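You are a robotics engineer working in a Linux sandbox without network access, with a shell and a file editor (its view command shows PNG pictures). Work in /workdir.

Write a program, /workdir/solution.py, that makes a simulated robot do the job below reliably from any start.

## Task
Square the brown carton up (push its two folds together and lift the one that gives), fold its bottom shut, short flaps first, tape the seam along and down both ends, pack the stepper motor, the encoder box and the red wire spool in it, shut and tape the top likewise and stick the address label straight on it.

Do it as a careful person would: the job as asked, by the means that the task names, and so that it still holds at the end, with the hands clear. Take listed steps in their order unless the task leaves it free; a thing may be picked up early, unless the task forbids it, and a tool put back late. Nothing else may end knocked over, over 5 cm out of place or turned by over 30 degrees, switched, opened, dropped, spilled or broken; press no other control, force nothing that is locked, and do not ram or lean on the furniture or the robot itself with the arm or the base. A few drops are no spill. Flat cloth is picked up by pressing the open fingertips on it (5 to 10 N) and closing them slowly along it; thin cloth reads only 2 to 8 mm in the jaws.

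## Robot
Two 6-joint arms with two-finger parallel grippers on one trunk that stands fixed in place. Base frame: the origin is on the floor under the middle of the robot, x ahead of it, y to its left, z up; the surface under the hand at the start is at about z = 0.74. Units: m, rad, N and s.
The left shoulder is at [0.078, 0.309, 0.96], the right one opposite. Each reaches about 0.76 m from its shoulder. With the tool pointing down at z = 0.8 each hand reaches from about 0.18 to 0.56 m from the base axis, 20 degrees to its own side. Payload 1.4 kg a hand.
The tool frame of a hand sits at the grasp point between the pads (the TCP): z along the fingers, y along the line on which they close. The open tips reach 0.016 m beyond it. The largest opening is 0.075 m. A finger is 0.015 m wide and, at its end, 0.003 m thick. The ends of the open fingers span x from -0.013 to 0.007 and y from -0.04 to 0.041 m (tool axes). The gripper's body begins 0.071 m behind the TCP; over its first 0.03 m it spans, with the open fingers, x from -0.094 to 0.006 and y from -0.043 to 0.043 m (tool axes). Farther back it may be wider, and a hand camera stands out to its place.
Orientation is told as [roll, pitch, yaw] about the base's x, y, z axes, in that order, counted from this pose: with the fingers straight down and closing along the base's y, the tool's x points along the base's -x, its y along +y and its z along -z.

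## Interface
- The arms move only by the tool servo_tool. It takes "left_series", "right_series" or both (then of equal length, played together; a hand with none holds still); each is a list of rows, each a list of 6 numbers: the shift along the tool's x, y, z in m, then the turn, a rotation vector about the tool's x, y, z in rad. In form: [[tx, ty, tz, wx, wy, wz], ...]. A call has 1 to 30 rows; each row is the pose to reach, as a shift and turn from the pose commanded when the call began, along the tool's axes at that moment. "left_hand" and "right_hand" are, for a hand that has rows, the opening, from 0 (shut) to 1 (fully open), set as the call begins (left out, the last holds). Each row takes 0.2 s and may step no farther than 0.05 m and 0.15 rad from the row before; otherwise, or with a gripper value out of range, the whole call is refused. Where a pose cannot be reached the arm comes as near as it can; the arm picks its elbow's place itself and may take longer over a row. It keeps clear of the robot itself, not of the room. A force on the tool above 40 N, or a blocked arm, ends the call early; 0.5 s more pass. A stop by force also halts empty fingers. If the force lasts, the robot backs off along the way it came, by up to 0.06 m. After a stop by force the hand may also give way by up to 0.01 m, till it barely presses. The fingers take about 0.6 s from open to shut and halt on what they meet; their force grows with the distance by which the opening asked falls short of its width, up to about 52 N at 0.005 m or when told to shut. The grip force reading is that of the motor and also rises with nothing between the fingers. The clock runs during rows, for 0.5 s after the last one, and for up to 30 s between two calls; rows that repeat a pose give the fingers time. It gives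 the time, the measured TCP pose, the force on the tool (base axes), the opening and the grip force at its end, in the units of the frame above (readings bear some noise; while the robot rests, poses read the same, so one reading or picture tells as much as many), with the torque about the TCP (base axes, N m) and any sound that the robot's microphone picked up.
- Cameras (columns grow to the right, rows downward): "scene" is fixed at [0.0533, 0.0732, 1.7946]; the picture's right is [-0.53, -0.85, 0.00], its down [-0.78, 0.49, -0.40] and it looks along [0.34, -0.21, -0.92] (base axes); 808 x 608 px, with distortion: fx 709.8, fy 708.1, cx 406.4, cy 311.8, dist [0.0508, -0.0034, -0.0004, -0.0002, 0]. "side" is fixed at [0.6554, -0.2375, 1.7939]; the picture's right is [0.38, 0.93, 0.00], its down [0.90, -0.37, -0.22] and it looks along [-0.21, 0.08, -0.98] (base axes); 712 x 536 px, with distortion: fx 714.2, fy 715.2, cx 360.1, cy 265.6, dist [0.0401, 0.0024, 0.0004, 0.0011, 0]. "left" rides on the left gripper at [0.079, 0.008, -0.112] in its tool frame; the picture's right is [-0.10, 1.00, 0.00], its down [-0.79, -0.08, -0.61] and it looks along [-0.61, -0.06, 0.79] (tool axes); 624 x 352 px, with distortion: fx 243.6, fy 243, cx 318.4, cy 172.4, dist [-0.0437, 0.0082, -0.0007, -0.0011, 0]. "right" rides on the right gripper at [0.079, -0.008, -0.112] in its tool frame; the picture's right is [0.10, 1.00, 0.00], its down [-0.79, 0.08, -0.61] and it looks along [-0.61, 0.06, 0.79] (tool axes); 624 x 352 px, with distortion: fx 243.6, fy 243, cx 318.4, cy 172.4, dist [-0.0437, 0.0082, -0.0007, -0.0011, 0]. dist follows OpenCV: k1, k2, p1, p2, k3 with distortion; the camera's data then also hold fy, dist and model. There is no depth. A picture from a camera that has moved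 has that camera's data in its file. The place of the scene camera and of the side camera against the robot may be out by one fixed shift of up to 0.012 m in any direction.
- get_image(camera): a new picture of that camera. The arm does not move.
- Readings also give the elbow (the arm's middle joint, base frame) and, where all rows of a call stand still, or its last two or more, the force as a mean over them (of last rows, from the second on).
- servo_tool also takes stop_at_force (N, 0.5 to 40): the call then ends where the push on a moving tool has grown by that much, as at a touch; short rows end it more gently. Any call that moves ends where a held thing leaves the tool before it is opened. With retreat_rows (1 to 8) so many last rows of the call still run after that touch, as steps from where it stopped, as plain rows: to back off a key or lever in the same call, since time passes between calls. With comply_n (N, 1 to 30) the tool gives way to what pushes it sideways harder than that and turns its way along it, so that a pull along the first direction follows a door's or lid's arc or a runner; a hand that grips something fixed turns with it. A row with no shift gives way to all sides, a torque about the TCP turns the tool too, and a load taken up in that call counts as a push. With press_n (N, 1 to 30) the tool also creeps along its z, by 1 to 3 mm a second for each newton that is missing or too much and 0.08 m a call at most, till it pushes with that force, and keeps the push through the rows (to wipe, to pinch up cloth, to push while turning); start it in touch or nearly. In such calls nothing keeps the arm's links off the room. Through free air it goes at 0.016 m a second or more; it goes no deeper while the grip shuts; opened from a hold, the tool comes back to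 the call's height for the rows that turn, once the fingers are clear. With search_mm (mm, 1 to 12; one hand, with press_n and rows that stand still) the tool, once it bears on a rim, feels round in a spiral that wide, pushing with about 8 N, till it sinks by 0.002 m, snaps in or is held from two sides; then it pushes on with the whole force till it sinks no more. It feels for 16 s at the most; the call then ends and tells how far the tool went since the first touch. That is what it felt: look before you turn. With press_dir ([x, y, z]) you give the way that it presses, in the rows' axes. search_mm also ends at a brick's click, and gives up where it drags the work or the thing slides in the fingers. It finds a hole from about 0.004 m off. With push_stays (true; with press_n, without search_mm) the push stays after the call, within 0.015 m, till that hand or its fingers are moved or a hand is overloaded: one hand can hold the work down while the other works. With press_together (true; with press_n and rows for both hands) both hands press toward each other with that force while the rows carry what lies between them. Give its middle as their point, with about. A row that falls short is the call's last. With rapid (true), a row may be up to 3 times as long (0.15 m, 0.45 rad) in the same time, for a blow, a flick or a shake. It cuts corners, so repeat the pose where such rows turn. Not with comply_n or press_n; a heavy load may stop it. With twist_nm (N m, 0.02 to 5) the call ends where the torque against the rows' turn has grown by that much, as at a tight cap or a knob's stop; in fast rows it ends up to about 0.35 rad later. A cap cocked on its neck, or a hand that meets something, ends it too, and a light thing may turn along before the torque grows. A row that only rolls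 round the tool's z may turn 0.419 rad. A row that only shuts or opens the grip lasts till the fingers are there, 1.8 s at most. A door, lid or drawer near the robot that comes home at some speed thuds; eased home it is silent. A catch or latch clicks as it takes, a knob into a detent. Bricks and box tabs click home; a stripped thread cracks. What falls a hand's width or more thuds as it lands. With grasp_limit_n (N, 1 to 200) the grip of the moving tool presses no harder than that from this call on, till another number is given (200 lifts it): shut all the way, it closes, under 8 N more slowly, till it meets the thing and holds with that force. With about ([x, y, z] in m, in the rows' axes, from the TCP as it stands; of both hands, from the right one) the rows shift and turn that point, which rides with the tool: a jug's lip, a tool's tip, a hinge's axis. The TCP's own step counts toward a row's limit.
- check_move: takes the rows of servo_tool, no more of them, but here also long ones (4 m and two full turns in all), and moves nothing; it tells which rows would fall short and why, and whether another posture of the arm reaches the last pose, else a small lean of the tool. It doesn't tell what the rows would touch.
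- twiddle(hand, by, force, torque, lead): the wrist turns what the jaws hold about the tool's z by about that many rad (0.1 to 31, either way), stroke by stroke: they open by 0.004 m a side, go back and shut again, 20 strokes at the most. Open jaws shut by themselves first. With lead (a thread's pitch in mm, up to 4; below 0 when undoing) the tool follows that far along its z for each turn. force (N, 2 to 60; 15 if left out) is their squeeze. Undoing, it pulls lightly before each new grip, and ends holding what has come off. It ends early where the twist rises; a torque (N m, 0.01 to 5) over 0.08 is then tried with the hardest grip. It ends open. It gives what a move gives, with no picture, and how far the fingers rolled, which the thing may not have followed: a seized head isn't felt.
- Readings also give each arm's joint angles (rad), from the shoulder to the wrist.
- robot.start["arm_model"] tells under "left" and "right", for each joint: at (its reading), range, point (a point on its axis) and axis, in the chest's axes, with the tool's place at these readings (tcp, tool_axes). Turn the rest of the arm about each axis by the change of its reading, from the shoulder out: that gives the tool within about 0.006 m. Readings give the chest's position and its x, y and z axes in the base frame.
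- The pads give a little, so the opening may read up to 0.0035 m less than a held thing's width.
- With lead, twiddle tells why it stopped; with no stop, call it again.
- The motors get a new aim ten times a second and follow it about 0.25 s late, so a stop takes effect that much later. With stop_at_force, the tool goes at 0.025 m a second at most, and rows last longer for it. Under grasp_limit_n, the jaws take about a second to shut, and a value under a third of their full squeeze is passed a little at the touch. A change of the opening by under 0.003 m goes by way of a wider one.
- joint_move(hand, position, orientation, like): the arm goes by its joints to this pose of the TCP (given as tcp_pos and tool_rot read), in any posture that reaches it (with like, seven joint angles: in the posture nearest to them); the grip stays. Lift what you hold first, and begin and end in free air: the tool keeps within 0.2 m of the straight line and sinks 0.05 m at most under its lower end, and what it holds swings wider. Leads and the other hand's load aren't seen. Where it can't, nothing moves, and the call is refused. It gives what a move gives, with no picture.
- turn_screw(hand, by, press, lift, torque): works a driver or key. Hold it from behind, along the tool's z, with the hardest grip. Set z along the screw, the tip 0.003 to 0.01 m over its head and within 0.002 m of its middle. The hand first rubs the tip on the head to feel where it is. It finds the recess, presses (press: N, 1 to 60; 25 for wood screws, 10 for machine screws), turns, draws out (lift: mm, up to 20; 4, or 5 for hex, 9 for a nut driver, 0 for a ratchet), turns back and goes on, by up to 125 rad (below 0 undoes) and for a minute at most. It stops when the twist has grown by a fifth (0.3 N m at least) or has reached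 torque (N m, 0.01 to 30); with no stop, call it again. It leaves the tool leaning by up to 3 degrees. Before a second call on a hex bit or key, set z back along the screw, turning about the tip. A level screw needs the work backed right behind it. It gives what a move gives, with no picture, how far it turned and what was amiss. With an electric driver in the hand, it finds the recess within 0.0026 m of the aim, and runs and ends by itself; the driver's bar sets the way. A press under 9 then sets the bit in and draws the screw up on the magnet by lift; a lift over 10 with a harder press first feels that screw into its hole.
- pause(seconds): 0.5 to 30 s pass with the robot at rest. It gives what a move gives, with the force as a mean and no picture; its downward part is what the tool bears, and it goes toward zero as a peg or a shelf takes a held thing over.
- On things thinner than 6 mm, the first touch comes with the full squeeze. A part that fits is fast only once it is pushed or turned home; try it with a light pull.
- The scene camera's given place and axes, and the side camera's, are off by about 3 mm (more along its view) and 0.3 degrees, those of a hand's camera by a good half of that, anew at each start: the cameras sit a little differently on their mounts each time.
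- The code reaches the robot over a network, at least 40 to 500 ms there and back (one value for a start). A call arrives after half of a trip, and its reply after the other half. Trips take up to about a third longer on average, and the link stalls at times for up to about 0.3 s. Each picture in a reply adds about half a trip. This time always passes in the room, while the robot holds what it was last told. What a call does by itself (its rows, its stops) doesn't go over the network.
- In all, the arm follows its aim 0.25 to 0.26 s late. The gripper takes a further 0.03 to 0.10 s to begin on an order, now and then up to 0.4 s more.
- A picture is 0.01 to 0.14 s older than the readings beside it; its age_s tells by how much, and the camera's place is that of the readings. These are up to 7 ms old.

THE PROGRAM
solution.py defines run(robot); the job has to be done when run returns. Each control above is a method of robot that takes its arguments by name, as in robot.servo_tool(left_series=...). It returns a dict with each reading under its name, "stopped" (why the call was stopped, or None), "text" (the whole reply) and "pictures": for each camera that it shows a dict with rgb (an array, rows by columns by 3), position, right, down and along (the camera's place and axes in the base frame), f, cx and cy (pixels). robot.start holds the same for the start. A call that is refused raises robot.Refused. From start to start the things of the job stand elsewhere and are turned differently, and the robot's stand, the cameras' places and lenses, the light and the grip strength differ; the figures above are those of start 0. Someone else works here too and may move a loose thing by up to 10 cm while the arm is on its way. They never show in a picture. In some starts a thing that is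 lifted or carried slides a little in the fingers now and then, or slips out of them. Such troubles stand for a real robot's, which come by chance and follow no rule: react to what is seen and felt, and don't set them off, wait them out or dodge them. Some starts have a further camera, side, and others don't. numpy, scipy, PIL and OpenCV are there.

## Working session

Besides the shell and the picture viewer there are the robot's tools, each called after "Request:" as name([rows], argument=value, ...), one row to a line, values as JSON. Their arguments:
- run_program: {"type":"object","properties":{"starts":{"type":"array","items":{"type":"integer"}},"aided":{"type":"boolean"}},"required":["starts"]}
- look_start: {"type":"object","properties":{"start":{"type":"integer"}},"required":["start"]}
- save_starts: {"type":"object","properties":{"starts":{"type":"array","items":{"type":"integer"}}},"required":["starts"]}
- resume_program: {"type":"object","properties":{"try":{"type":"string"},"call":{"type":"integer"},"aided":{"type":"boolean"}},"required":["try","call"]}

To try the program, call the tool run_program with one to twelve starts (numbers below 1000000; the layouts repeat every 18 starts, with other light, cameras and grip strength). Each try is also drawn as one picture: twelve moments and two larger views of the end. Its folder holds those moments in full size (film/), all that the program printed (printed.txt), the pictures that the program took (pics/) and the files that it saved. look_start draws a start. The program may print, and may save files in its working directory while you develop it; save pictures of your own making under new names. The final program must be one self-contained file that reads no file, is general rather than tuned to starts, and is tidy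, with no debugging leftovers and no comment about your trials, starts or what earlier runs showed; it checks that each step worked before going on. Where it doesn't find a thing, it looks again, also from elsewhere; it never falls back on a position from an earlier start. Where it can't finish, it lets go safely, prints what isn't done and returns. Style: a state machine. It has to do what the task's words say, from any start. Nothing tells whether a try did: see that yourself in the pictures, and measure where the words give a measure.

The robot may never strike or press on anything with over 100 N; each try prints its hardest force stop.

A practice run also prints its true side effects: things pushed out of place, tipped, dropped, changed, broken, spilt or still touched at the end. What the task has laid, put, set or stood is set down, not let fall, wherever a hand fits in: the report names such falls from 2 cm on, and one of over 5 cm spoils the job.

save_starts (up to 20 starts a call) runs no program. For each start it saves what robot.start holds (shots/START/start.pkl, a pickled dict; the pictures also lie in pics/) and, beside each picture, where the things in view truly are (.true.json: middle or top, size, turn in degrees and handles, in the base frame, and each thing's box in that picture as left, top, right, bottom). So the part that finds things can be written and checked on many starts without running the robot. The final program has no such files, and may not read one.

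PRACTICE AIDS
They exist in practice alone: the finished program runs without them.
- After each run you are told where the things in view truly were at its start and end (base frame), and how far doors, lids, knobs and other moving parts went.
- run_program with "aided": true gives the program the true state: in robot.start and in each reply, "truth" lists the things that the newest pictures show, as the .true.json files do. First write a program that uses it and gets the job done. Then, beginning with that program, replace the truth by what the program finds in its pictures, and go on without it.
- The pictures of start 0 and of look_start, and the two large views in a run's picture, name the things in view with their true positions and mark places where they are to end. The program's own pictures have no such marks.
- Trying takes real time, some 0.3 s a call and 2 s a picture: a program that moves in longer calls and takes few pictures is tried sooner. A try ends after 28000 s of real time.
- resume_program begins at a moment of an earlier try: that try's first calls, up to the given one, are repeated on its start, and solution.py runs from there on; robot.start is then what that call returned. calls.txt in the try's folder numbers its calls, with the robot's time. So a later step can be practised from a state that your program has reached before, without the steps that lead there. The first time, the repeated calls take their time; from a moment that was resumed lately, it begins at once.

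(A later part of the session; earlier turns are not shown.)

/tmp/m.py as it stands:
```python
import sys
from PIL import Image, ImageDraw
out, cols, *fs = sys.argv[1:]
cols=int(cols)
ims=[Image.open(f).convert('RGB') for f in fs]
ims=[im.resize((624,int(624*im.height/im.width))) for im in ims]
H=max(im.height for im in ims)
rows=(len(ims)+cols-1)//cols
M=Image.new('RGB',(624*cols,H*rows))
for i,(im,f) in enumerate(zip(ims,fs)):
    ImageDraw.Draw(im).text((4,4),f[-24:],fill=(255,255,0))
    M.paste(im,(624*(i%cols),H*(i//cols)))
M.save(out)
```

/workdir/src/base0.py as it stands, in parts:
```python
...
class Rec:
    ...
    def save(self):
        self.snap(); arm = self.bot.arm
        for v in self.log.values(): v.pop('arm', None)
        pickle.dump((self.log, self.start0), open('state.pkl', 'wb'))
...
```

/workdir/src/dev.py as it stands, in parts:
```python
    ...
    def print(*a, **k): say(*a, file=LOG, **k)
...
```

View /workdir/v/f.png

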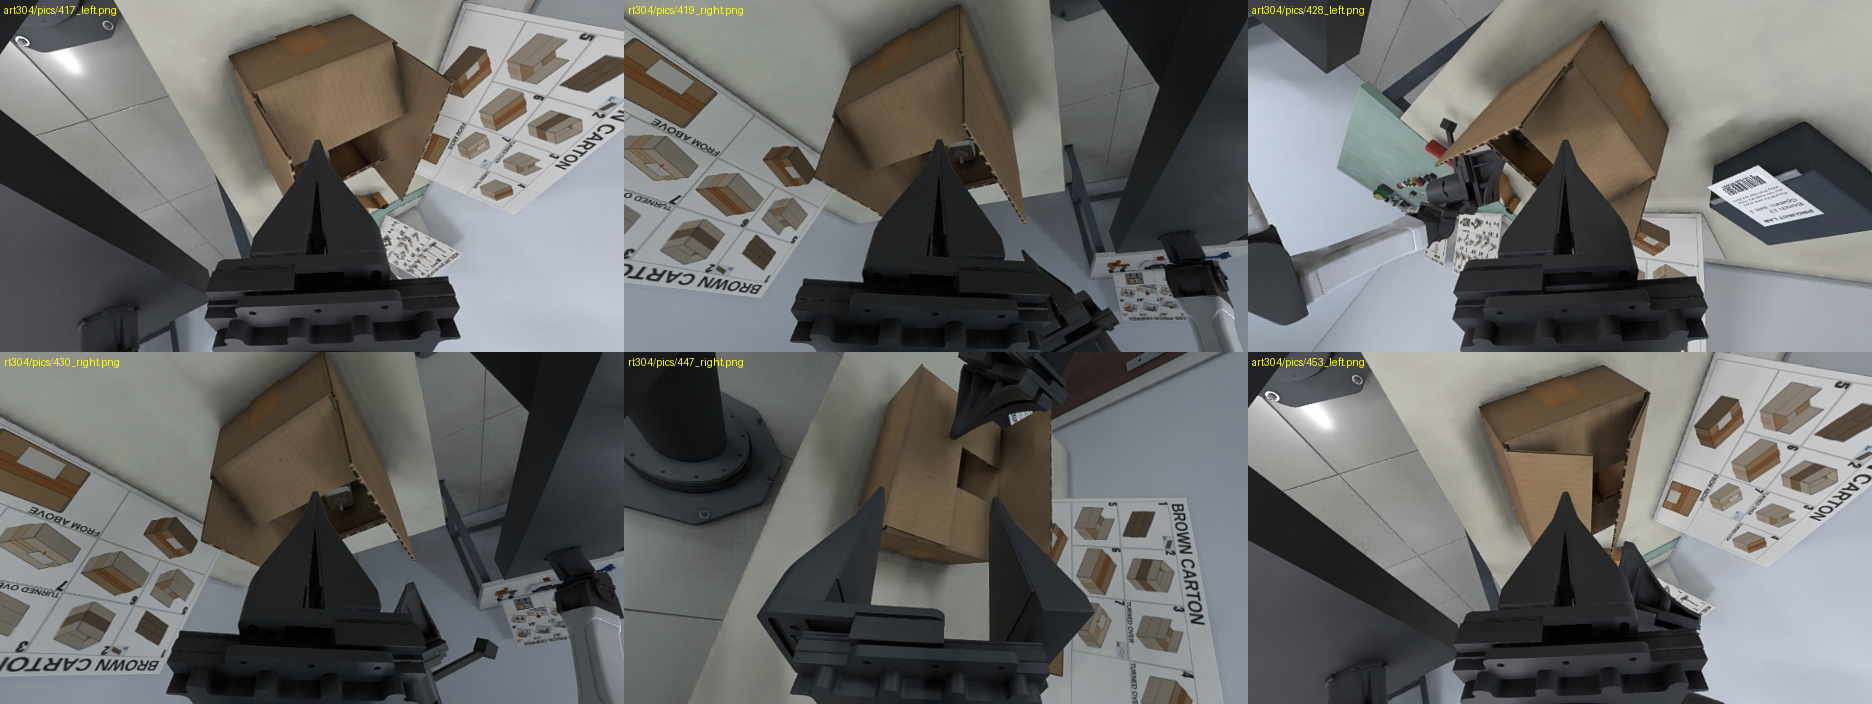

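View /workdir/v/a.png

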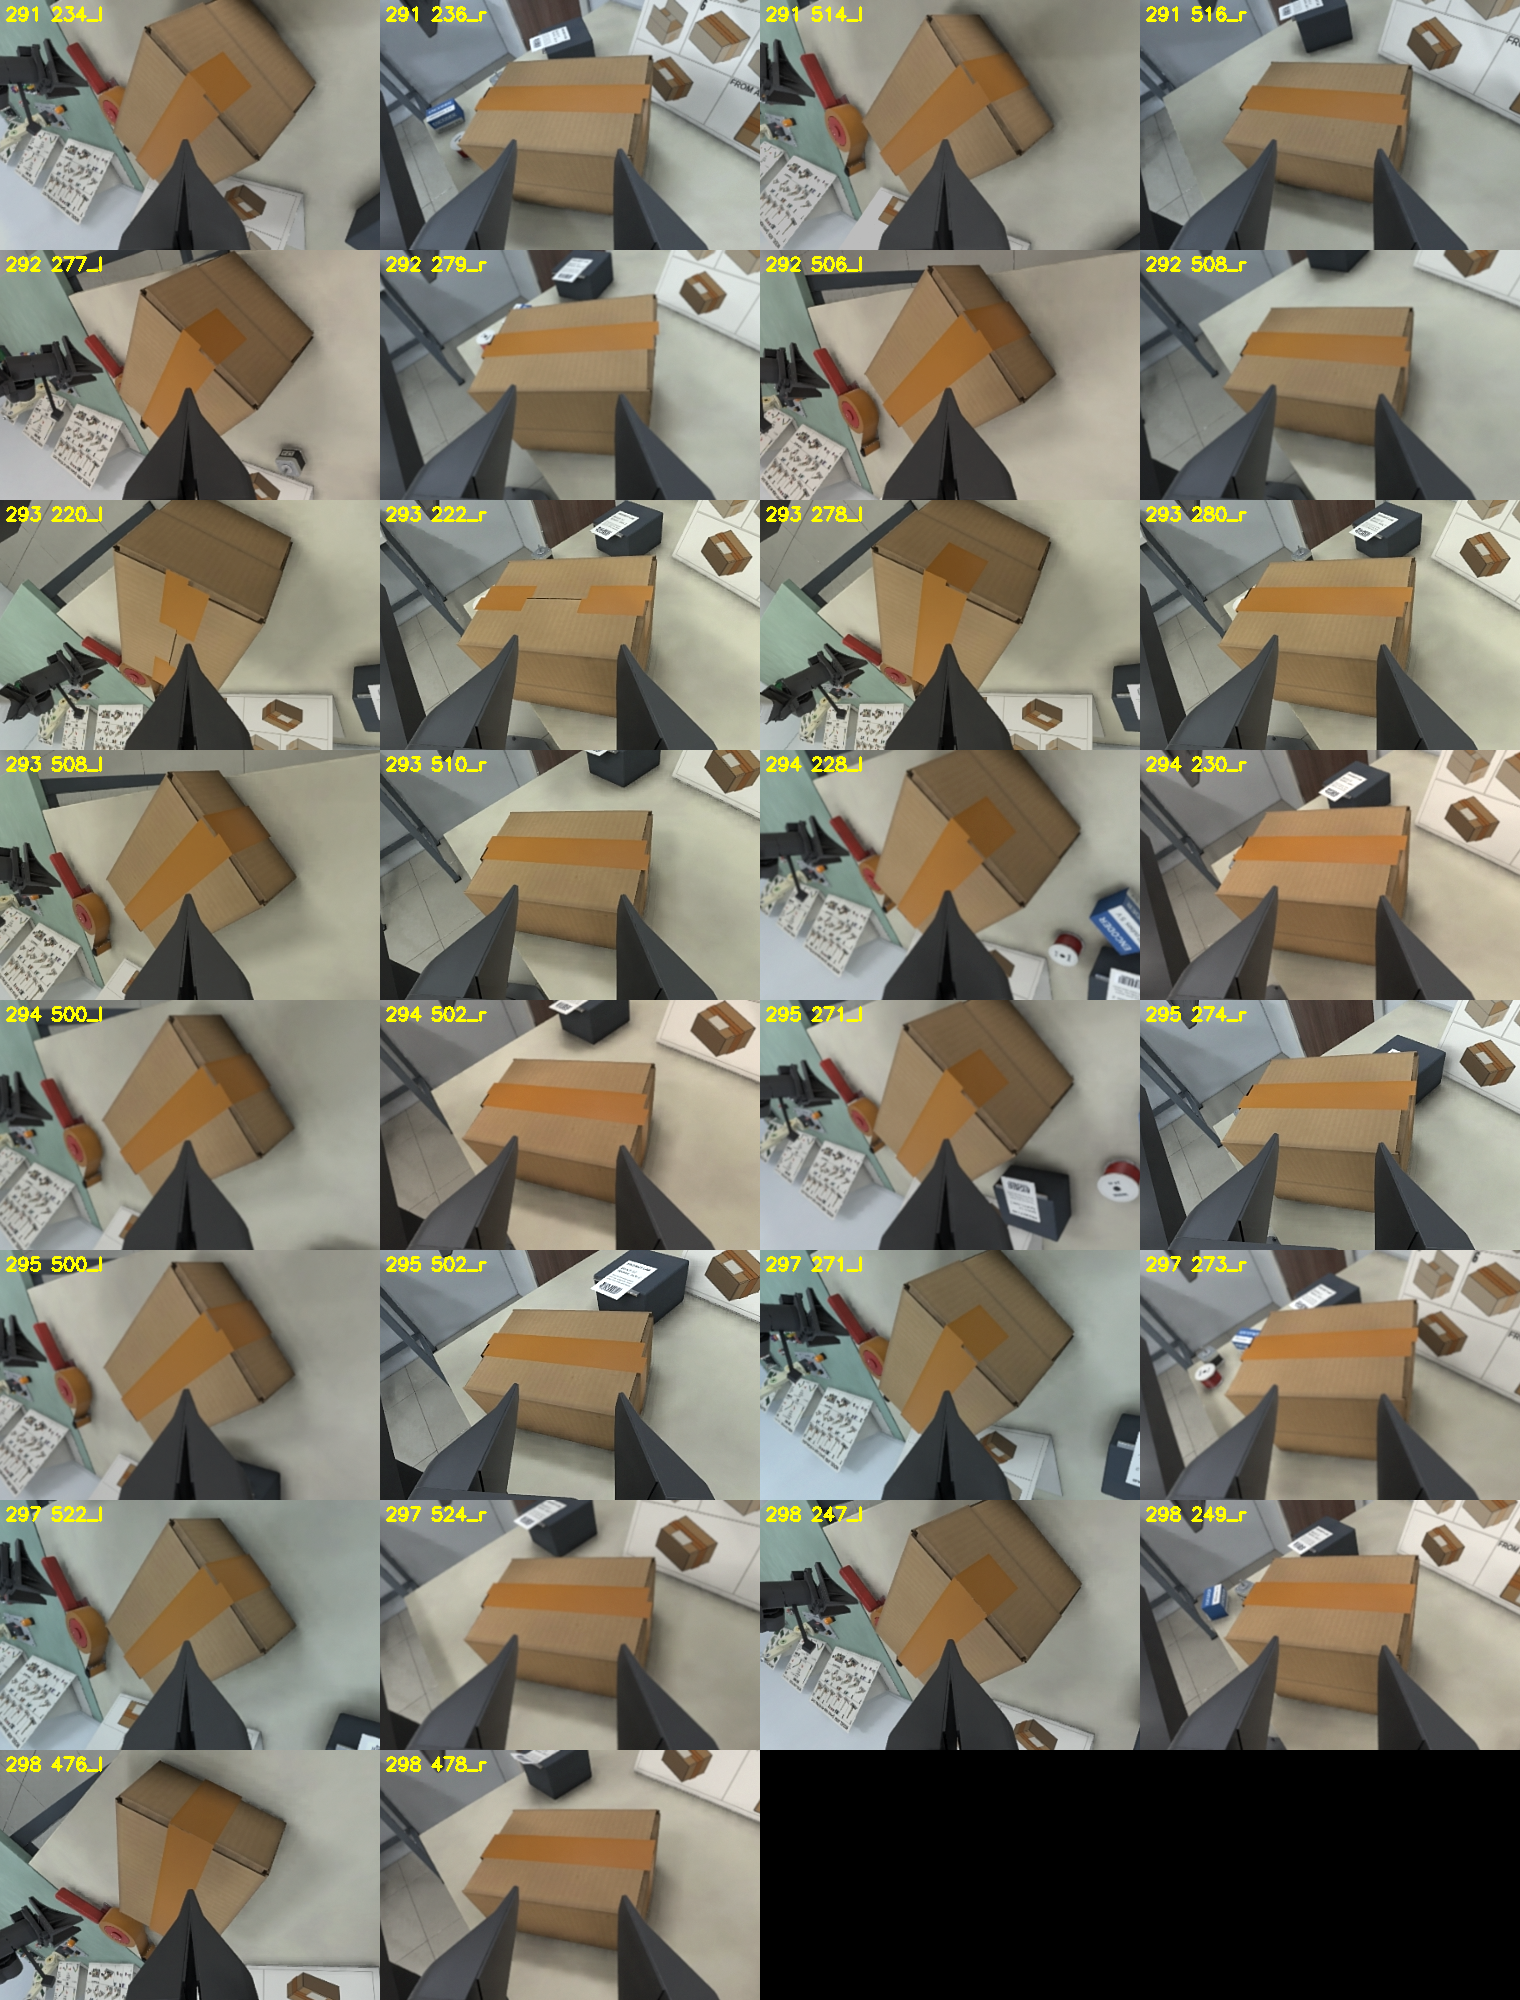

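```bash
cd /workdir; P=runs/078_start304/pics; python3 /tmp/m.py v/f.png 3 $(ls $P/*.png | awk -F/ '{split($NF,a,"_"); if (a[1]+0>370 && a[1]+0<417) print}' | tail -6)
```

```text
(no output)
```

View /workdir/v/f.png

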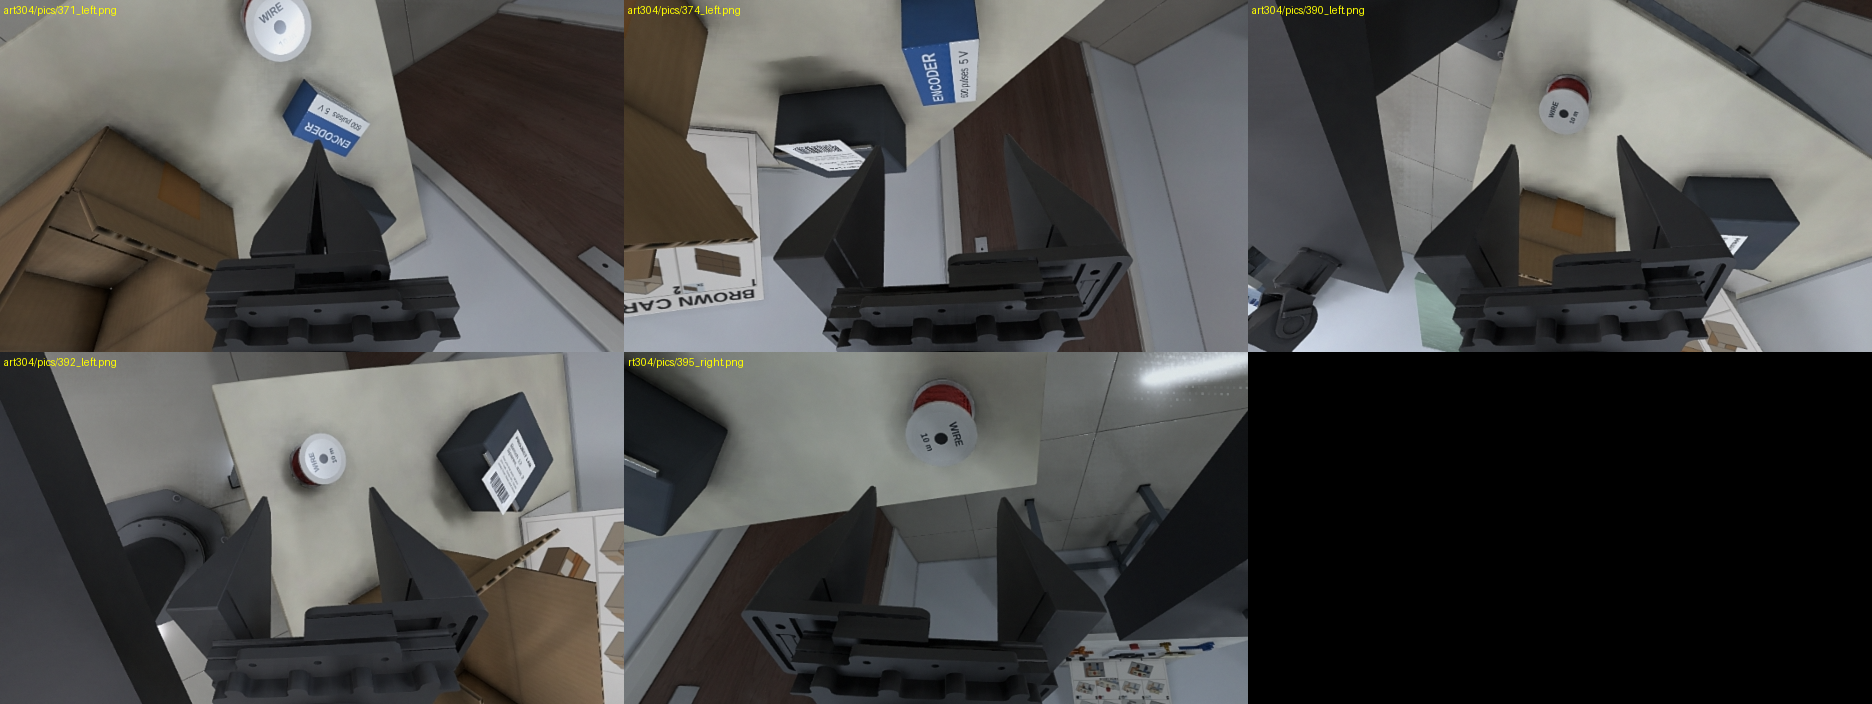

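View /workdir/runs/078_start304/film.png

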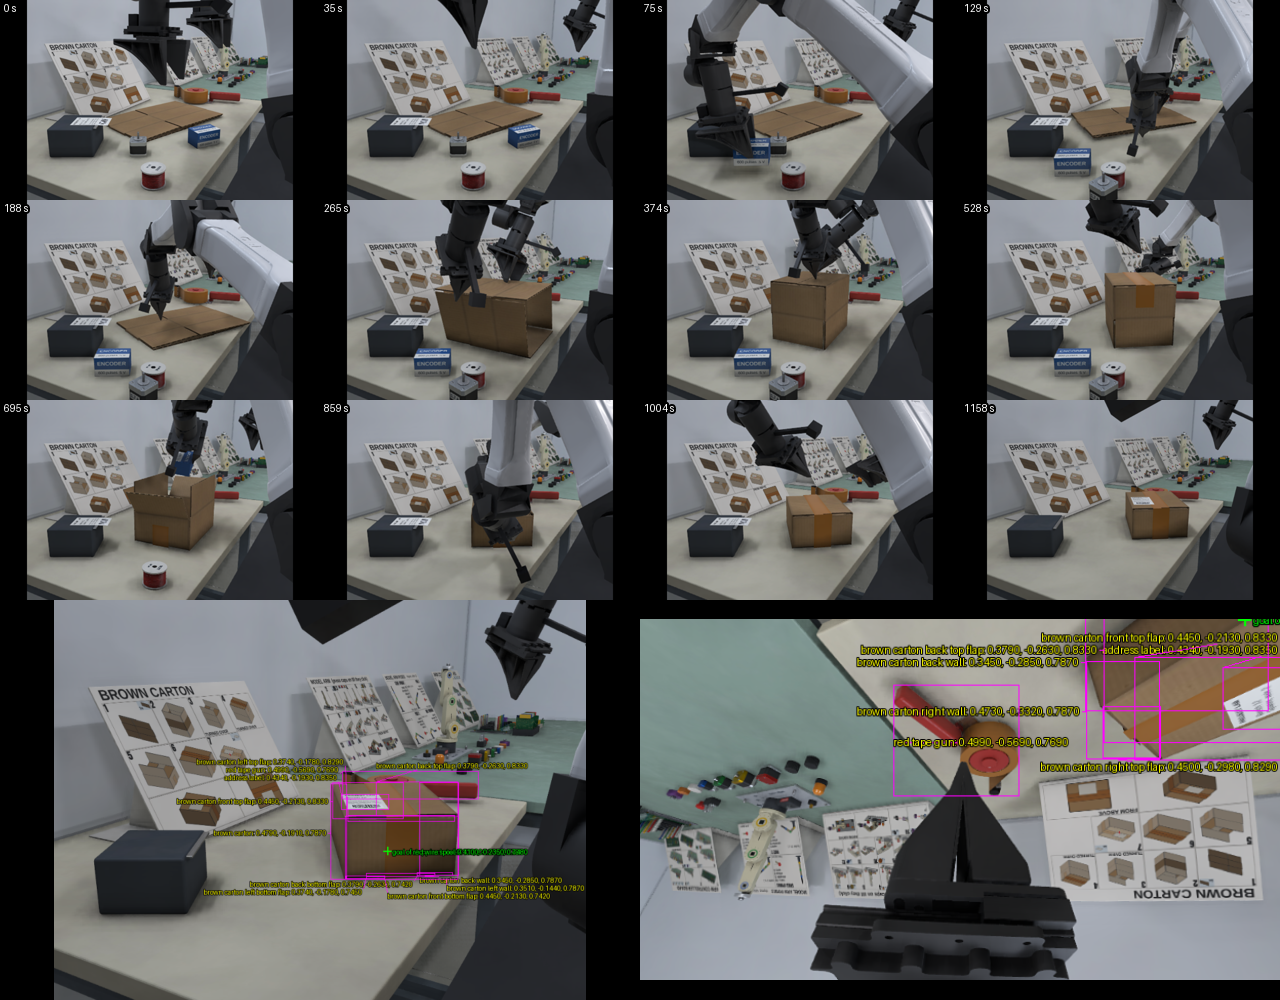

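```bash
cd /workdir; python3 - <<'E'
from PIL import Image, ImageEnhance
import glob
fs=[f for f in sorted(glob.glob('runs/078_start304/pics/*.png')) if 410<int(f.split('/')[-1][:3])<490][:12]
M=Image.new('RGB',(1600,1050))
for i,f in enumerate(fs):
    im=Image.open(f).convert('RGB').crop((220,70,420,245)).resize((400,350),Image.LANCZOS)
    M.paste(ImageEnhance.Brightness(im).enhance(1.9),(400*(i%4),350*(i//4)))
M.save('v/f.png'); print([f[-13:] for f in fs])
E
```

```text
['/417_left.png', '419_right.png', '/428_left.png', '430_right.png', '447_right.png', '/453_left.png', '455_right.png', '/464_left.png', '466_right.png', '/474_left.png', '476_right.png', '478_right.png']
```

View /workdir/v/f.png

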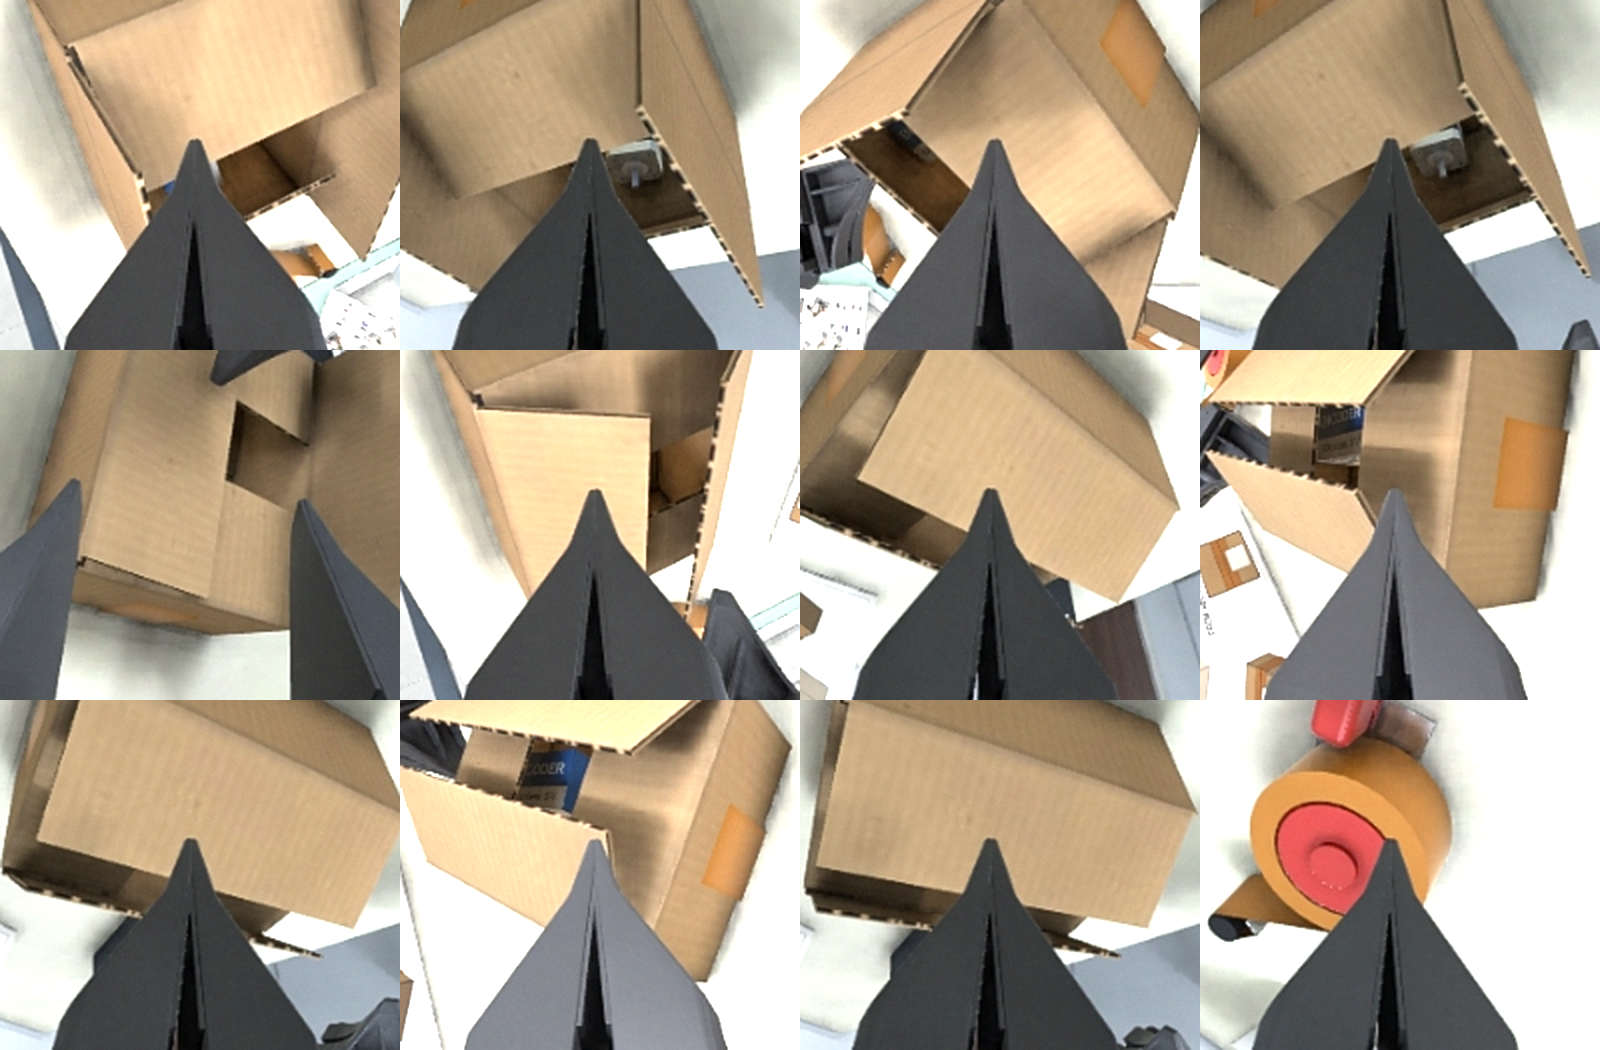

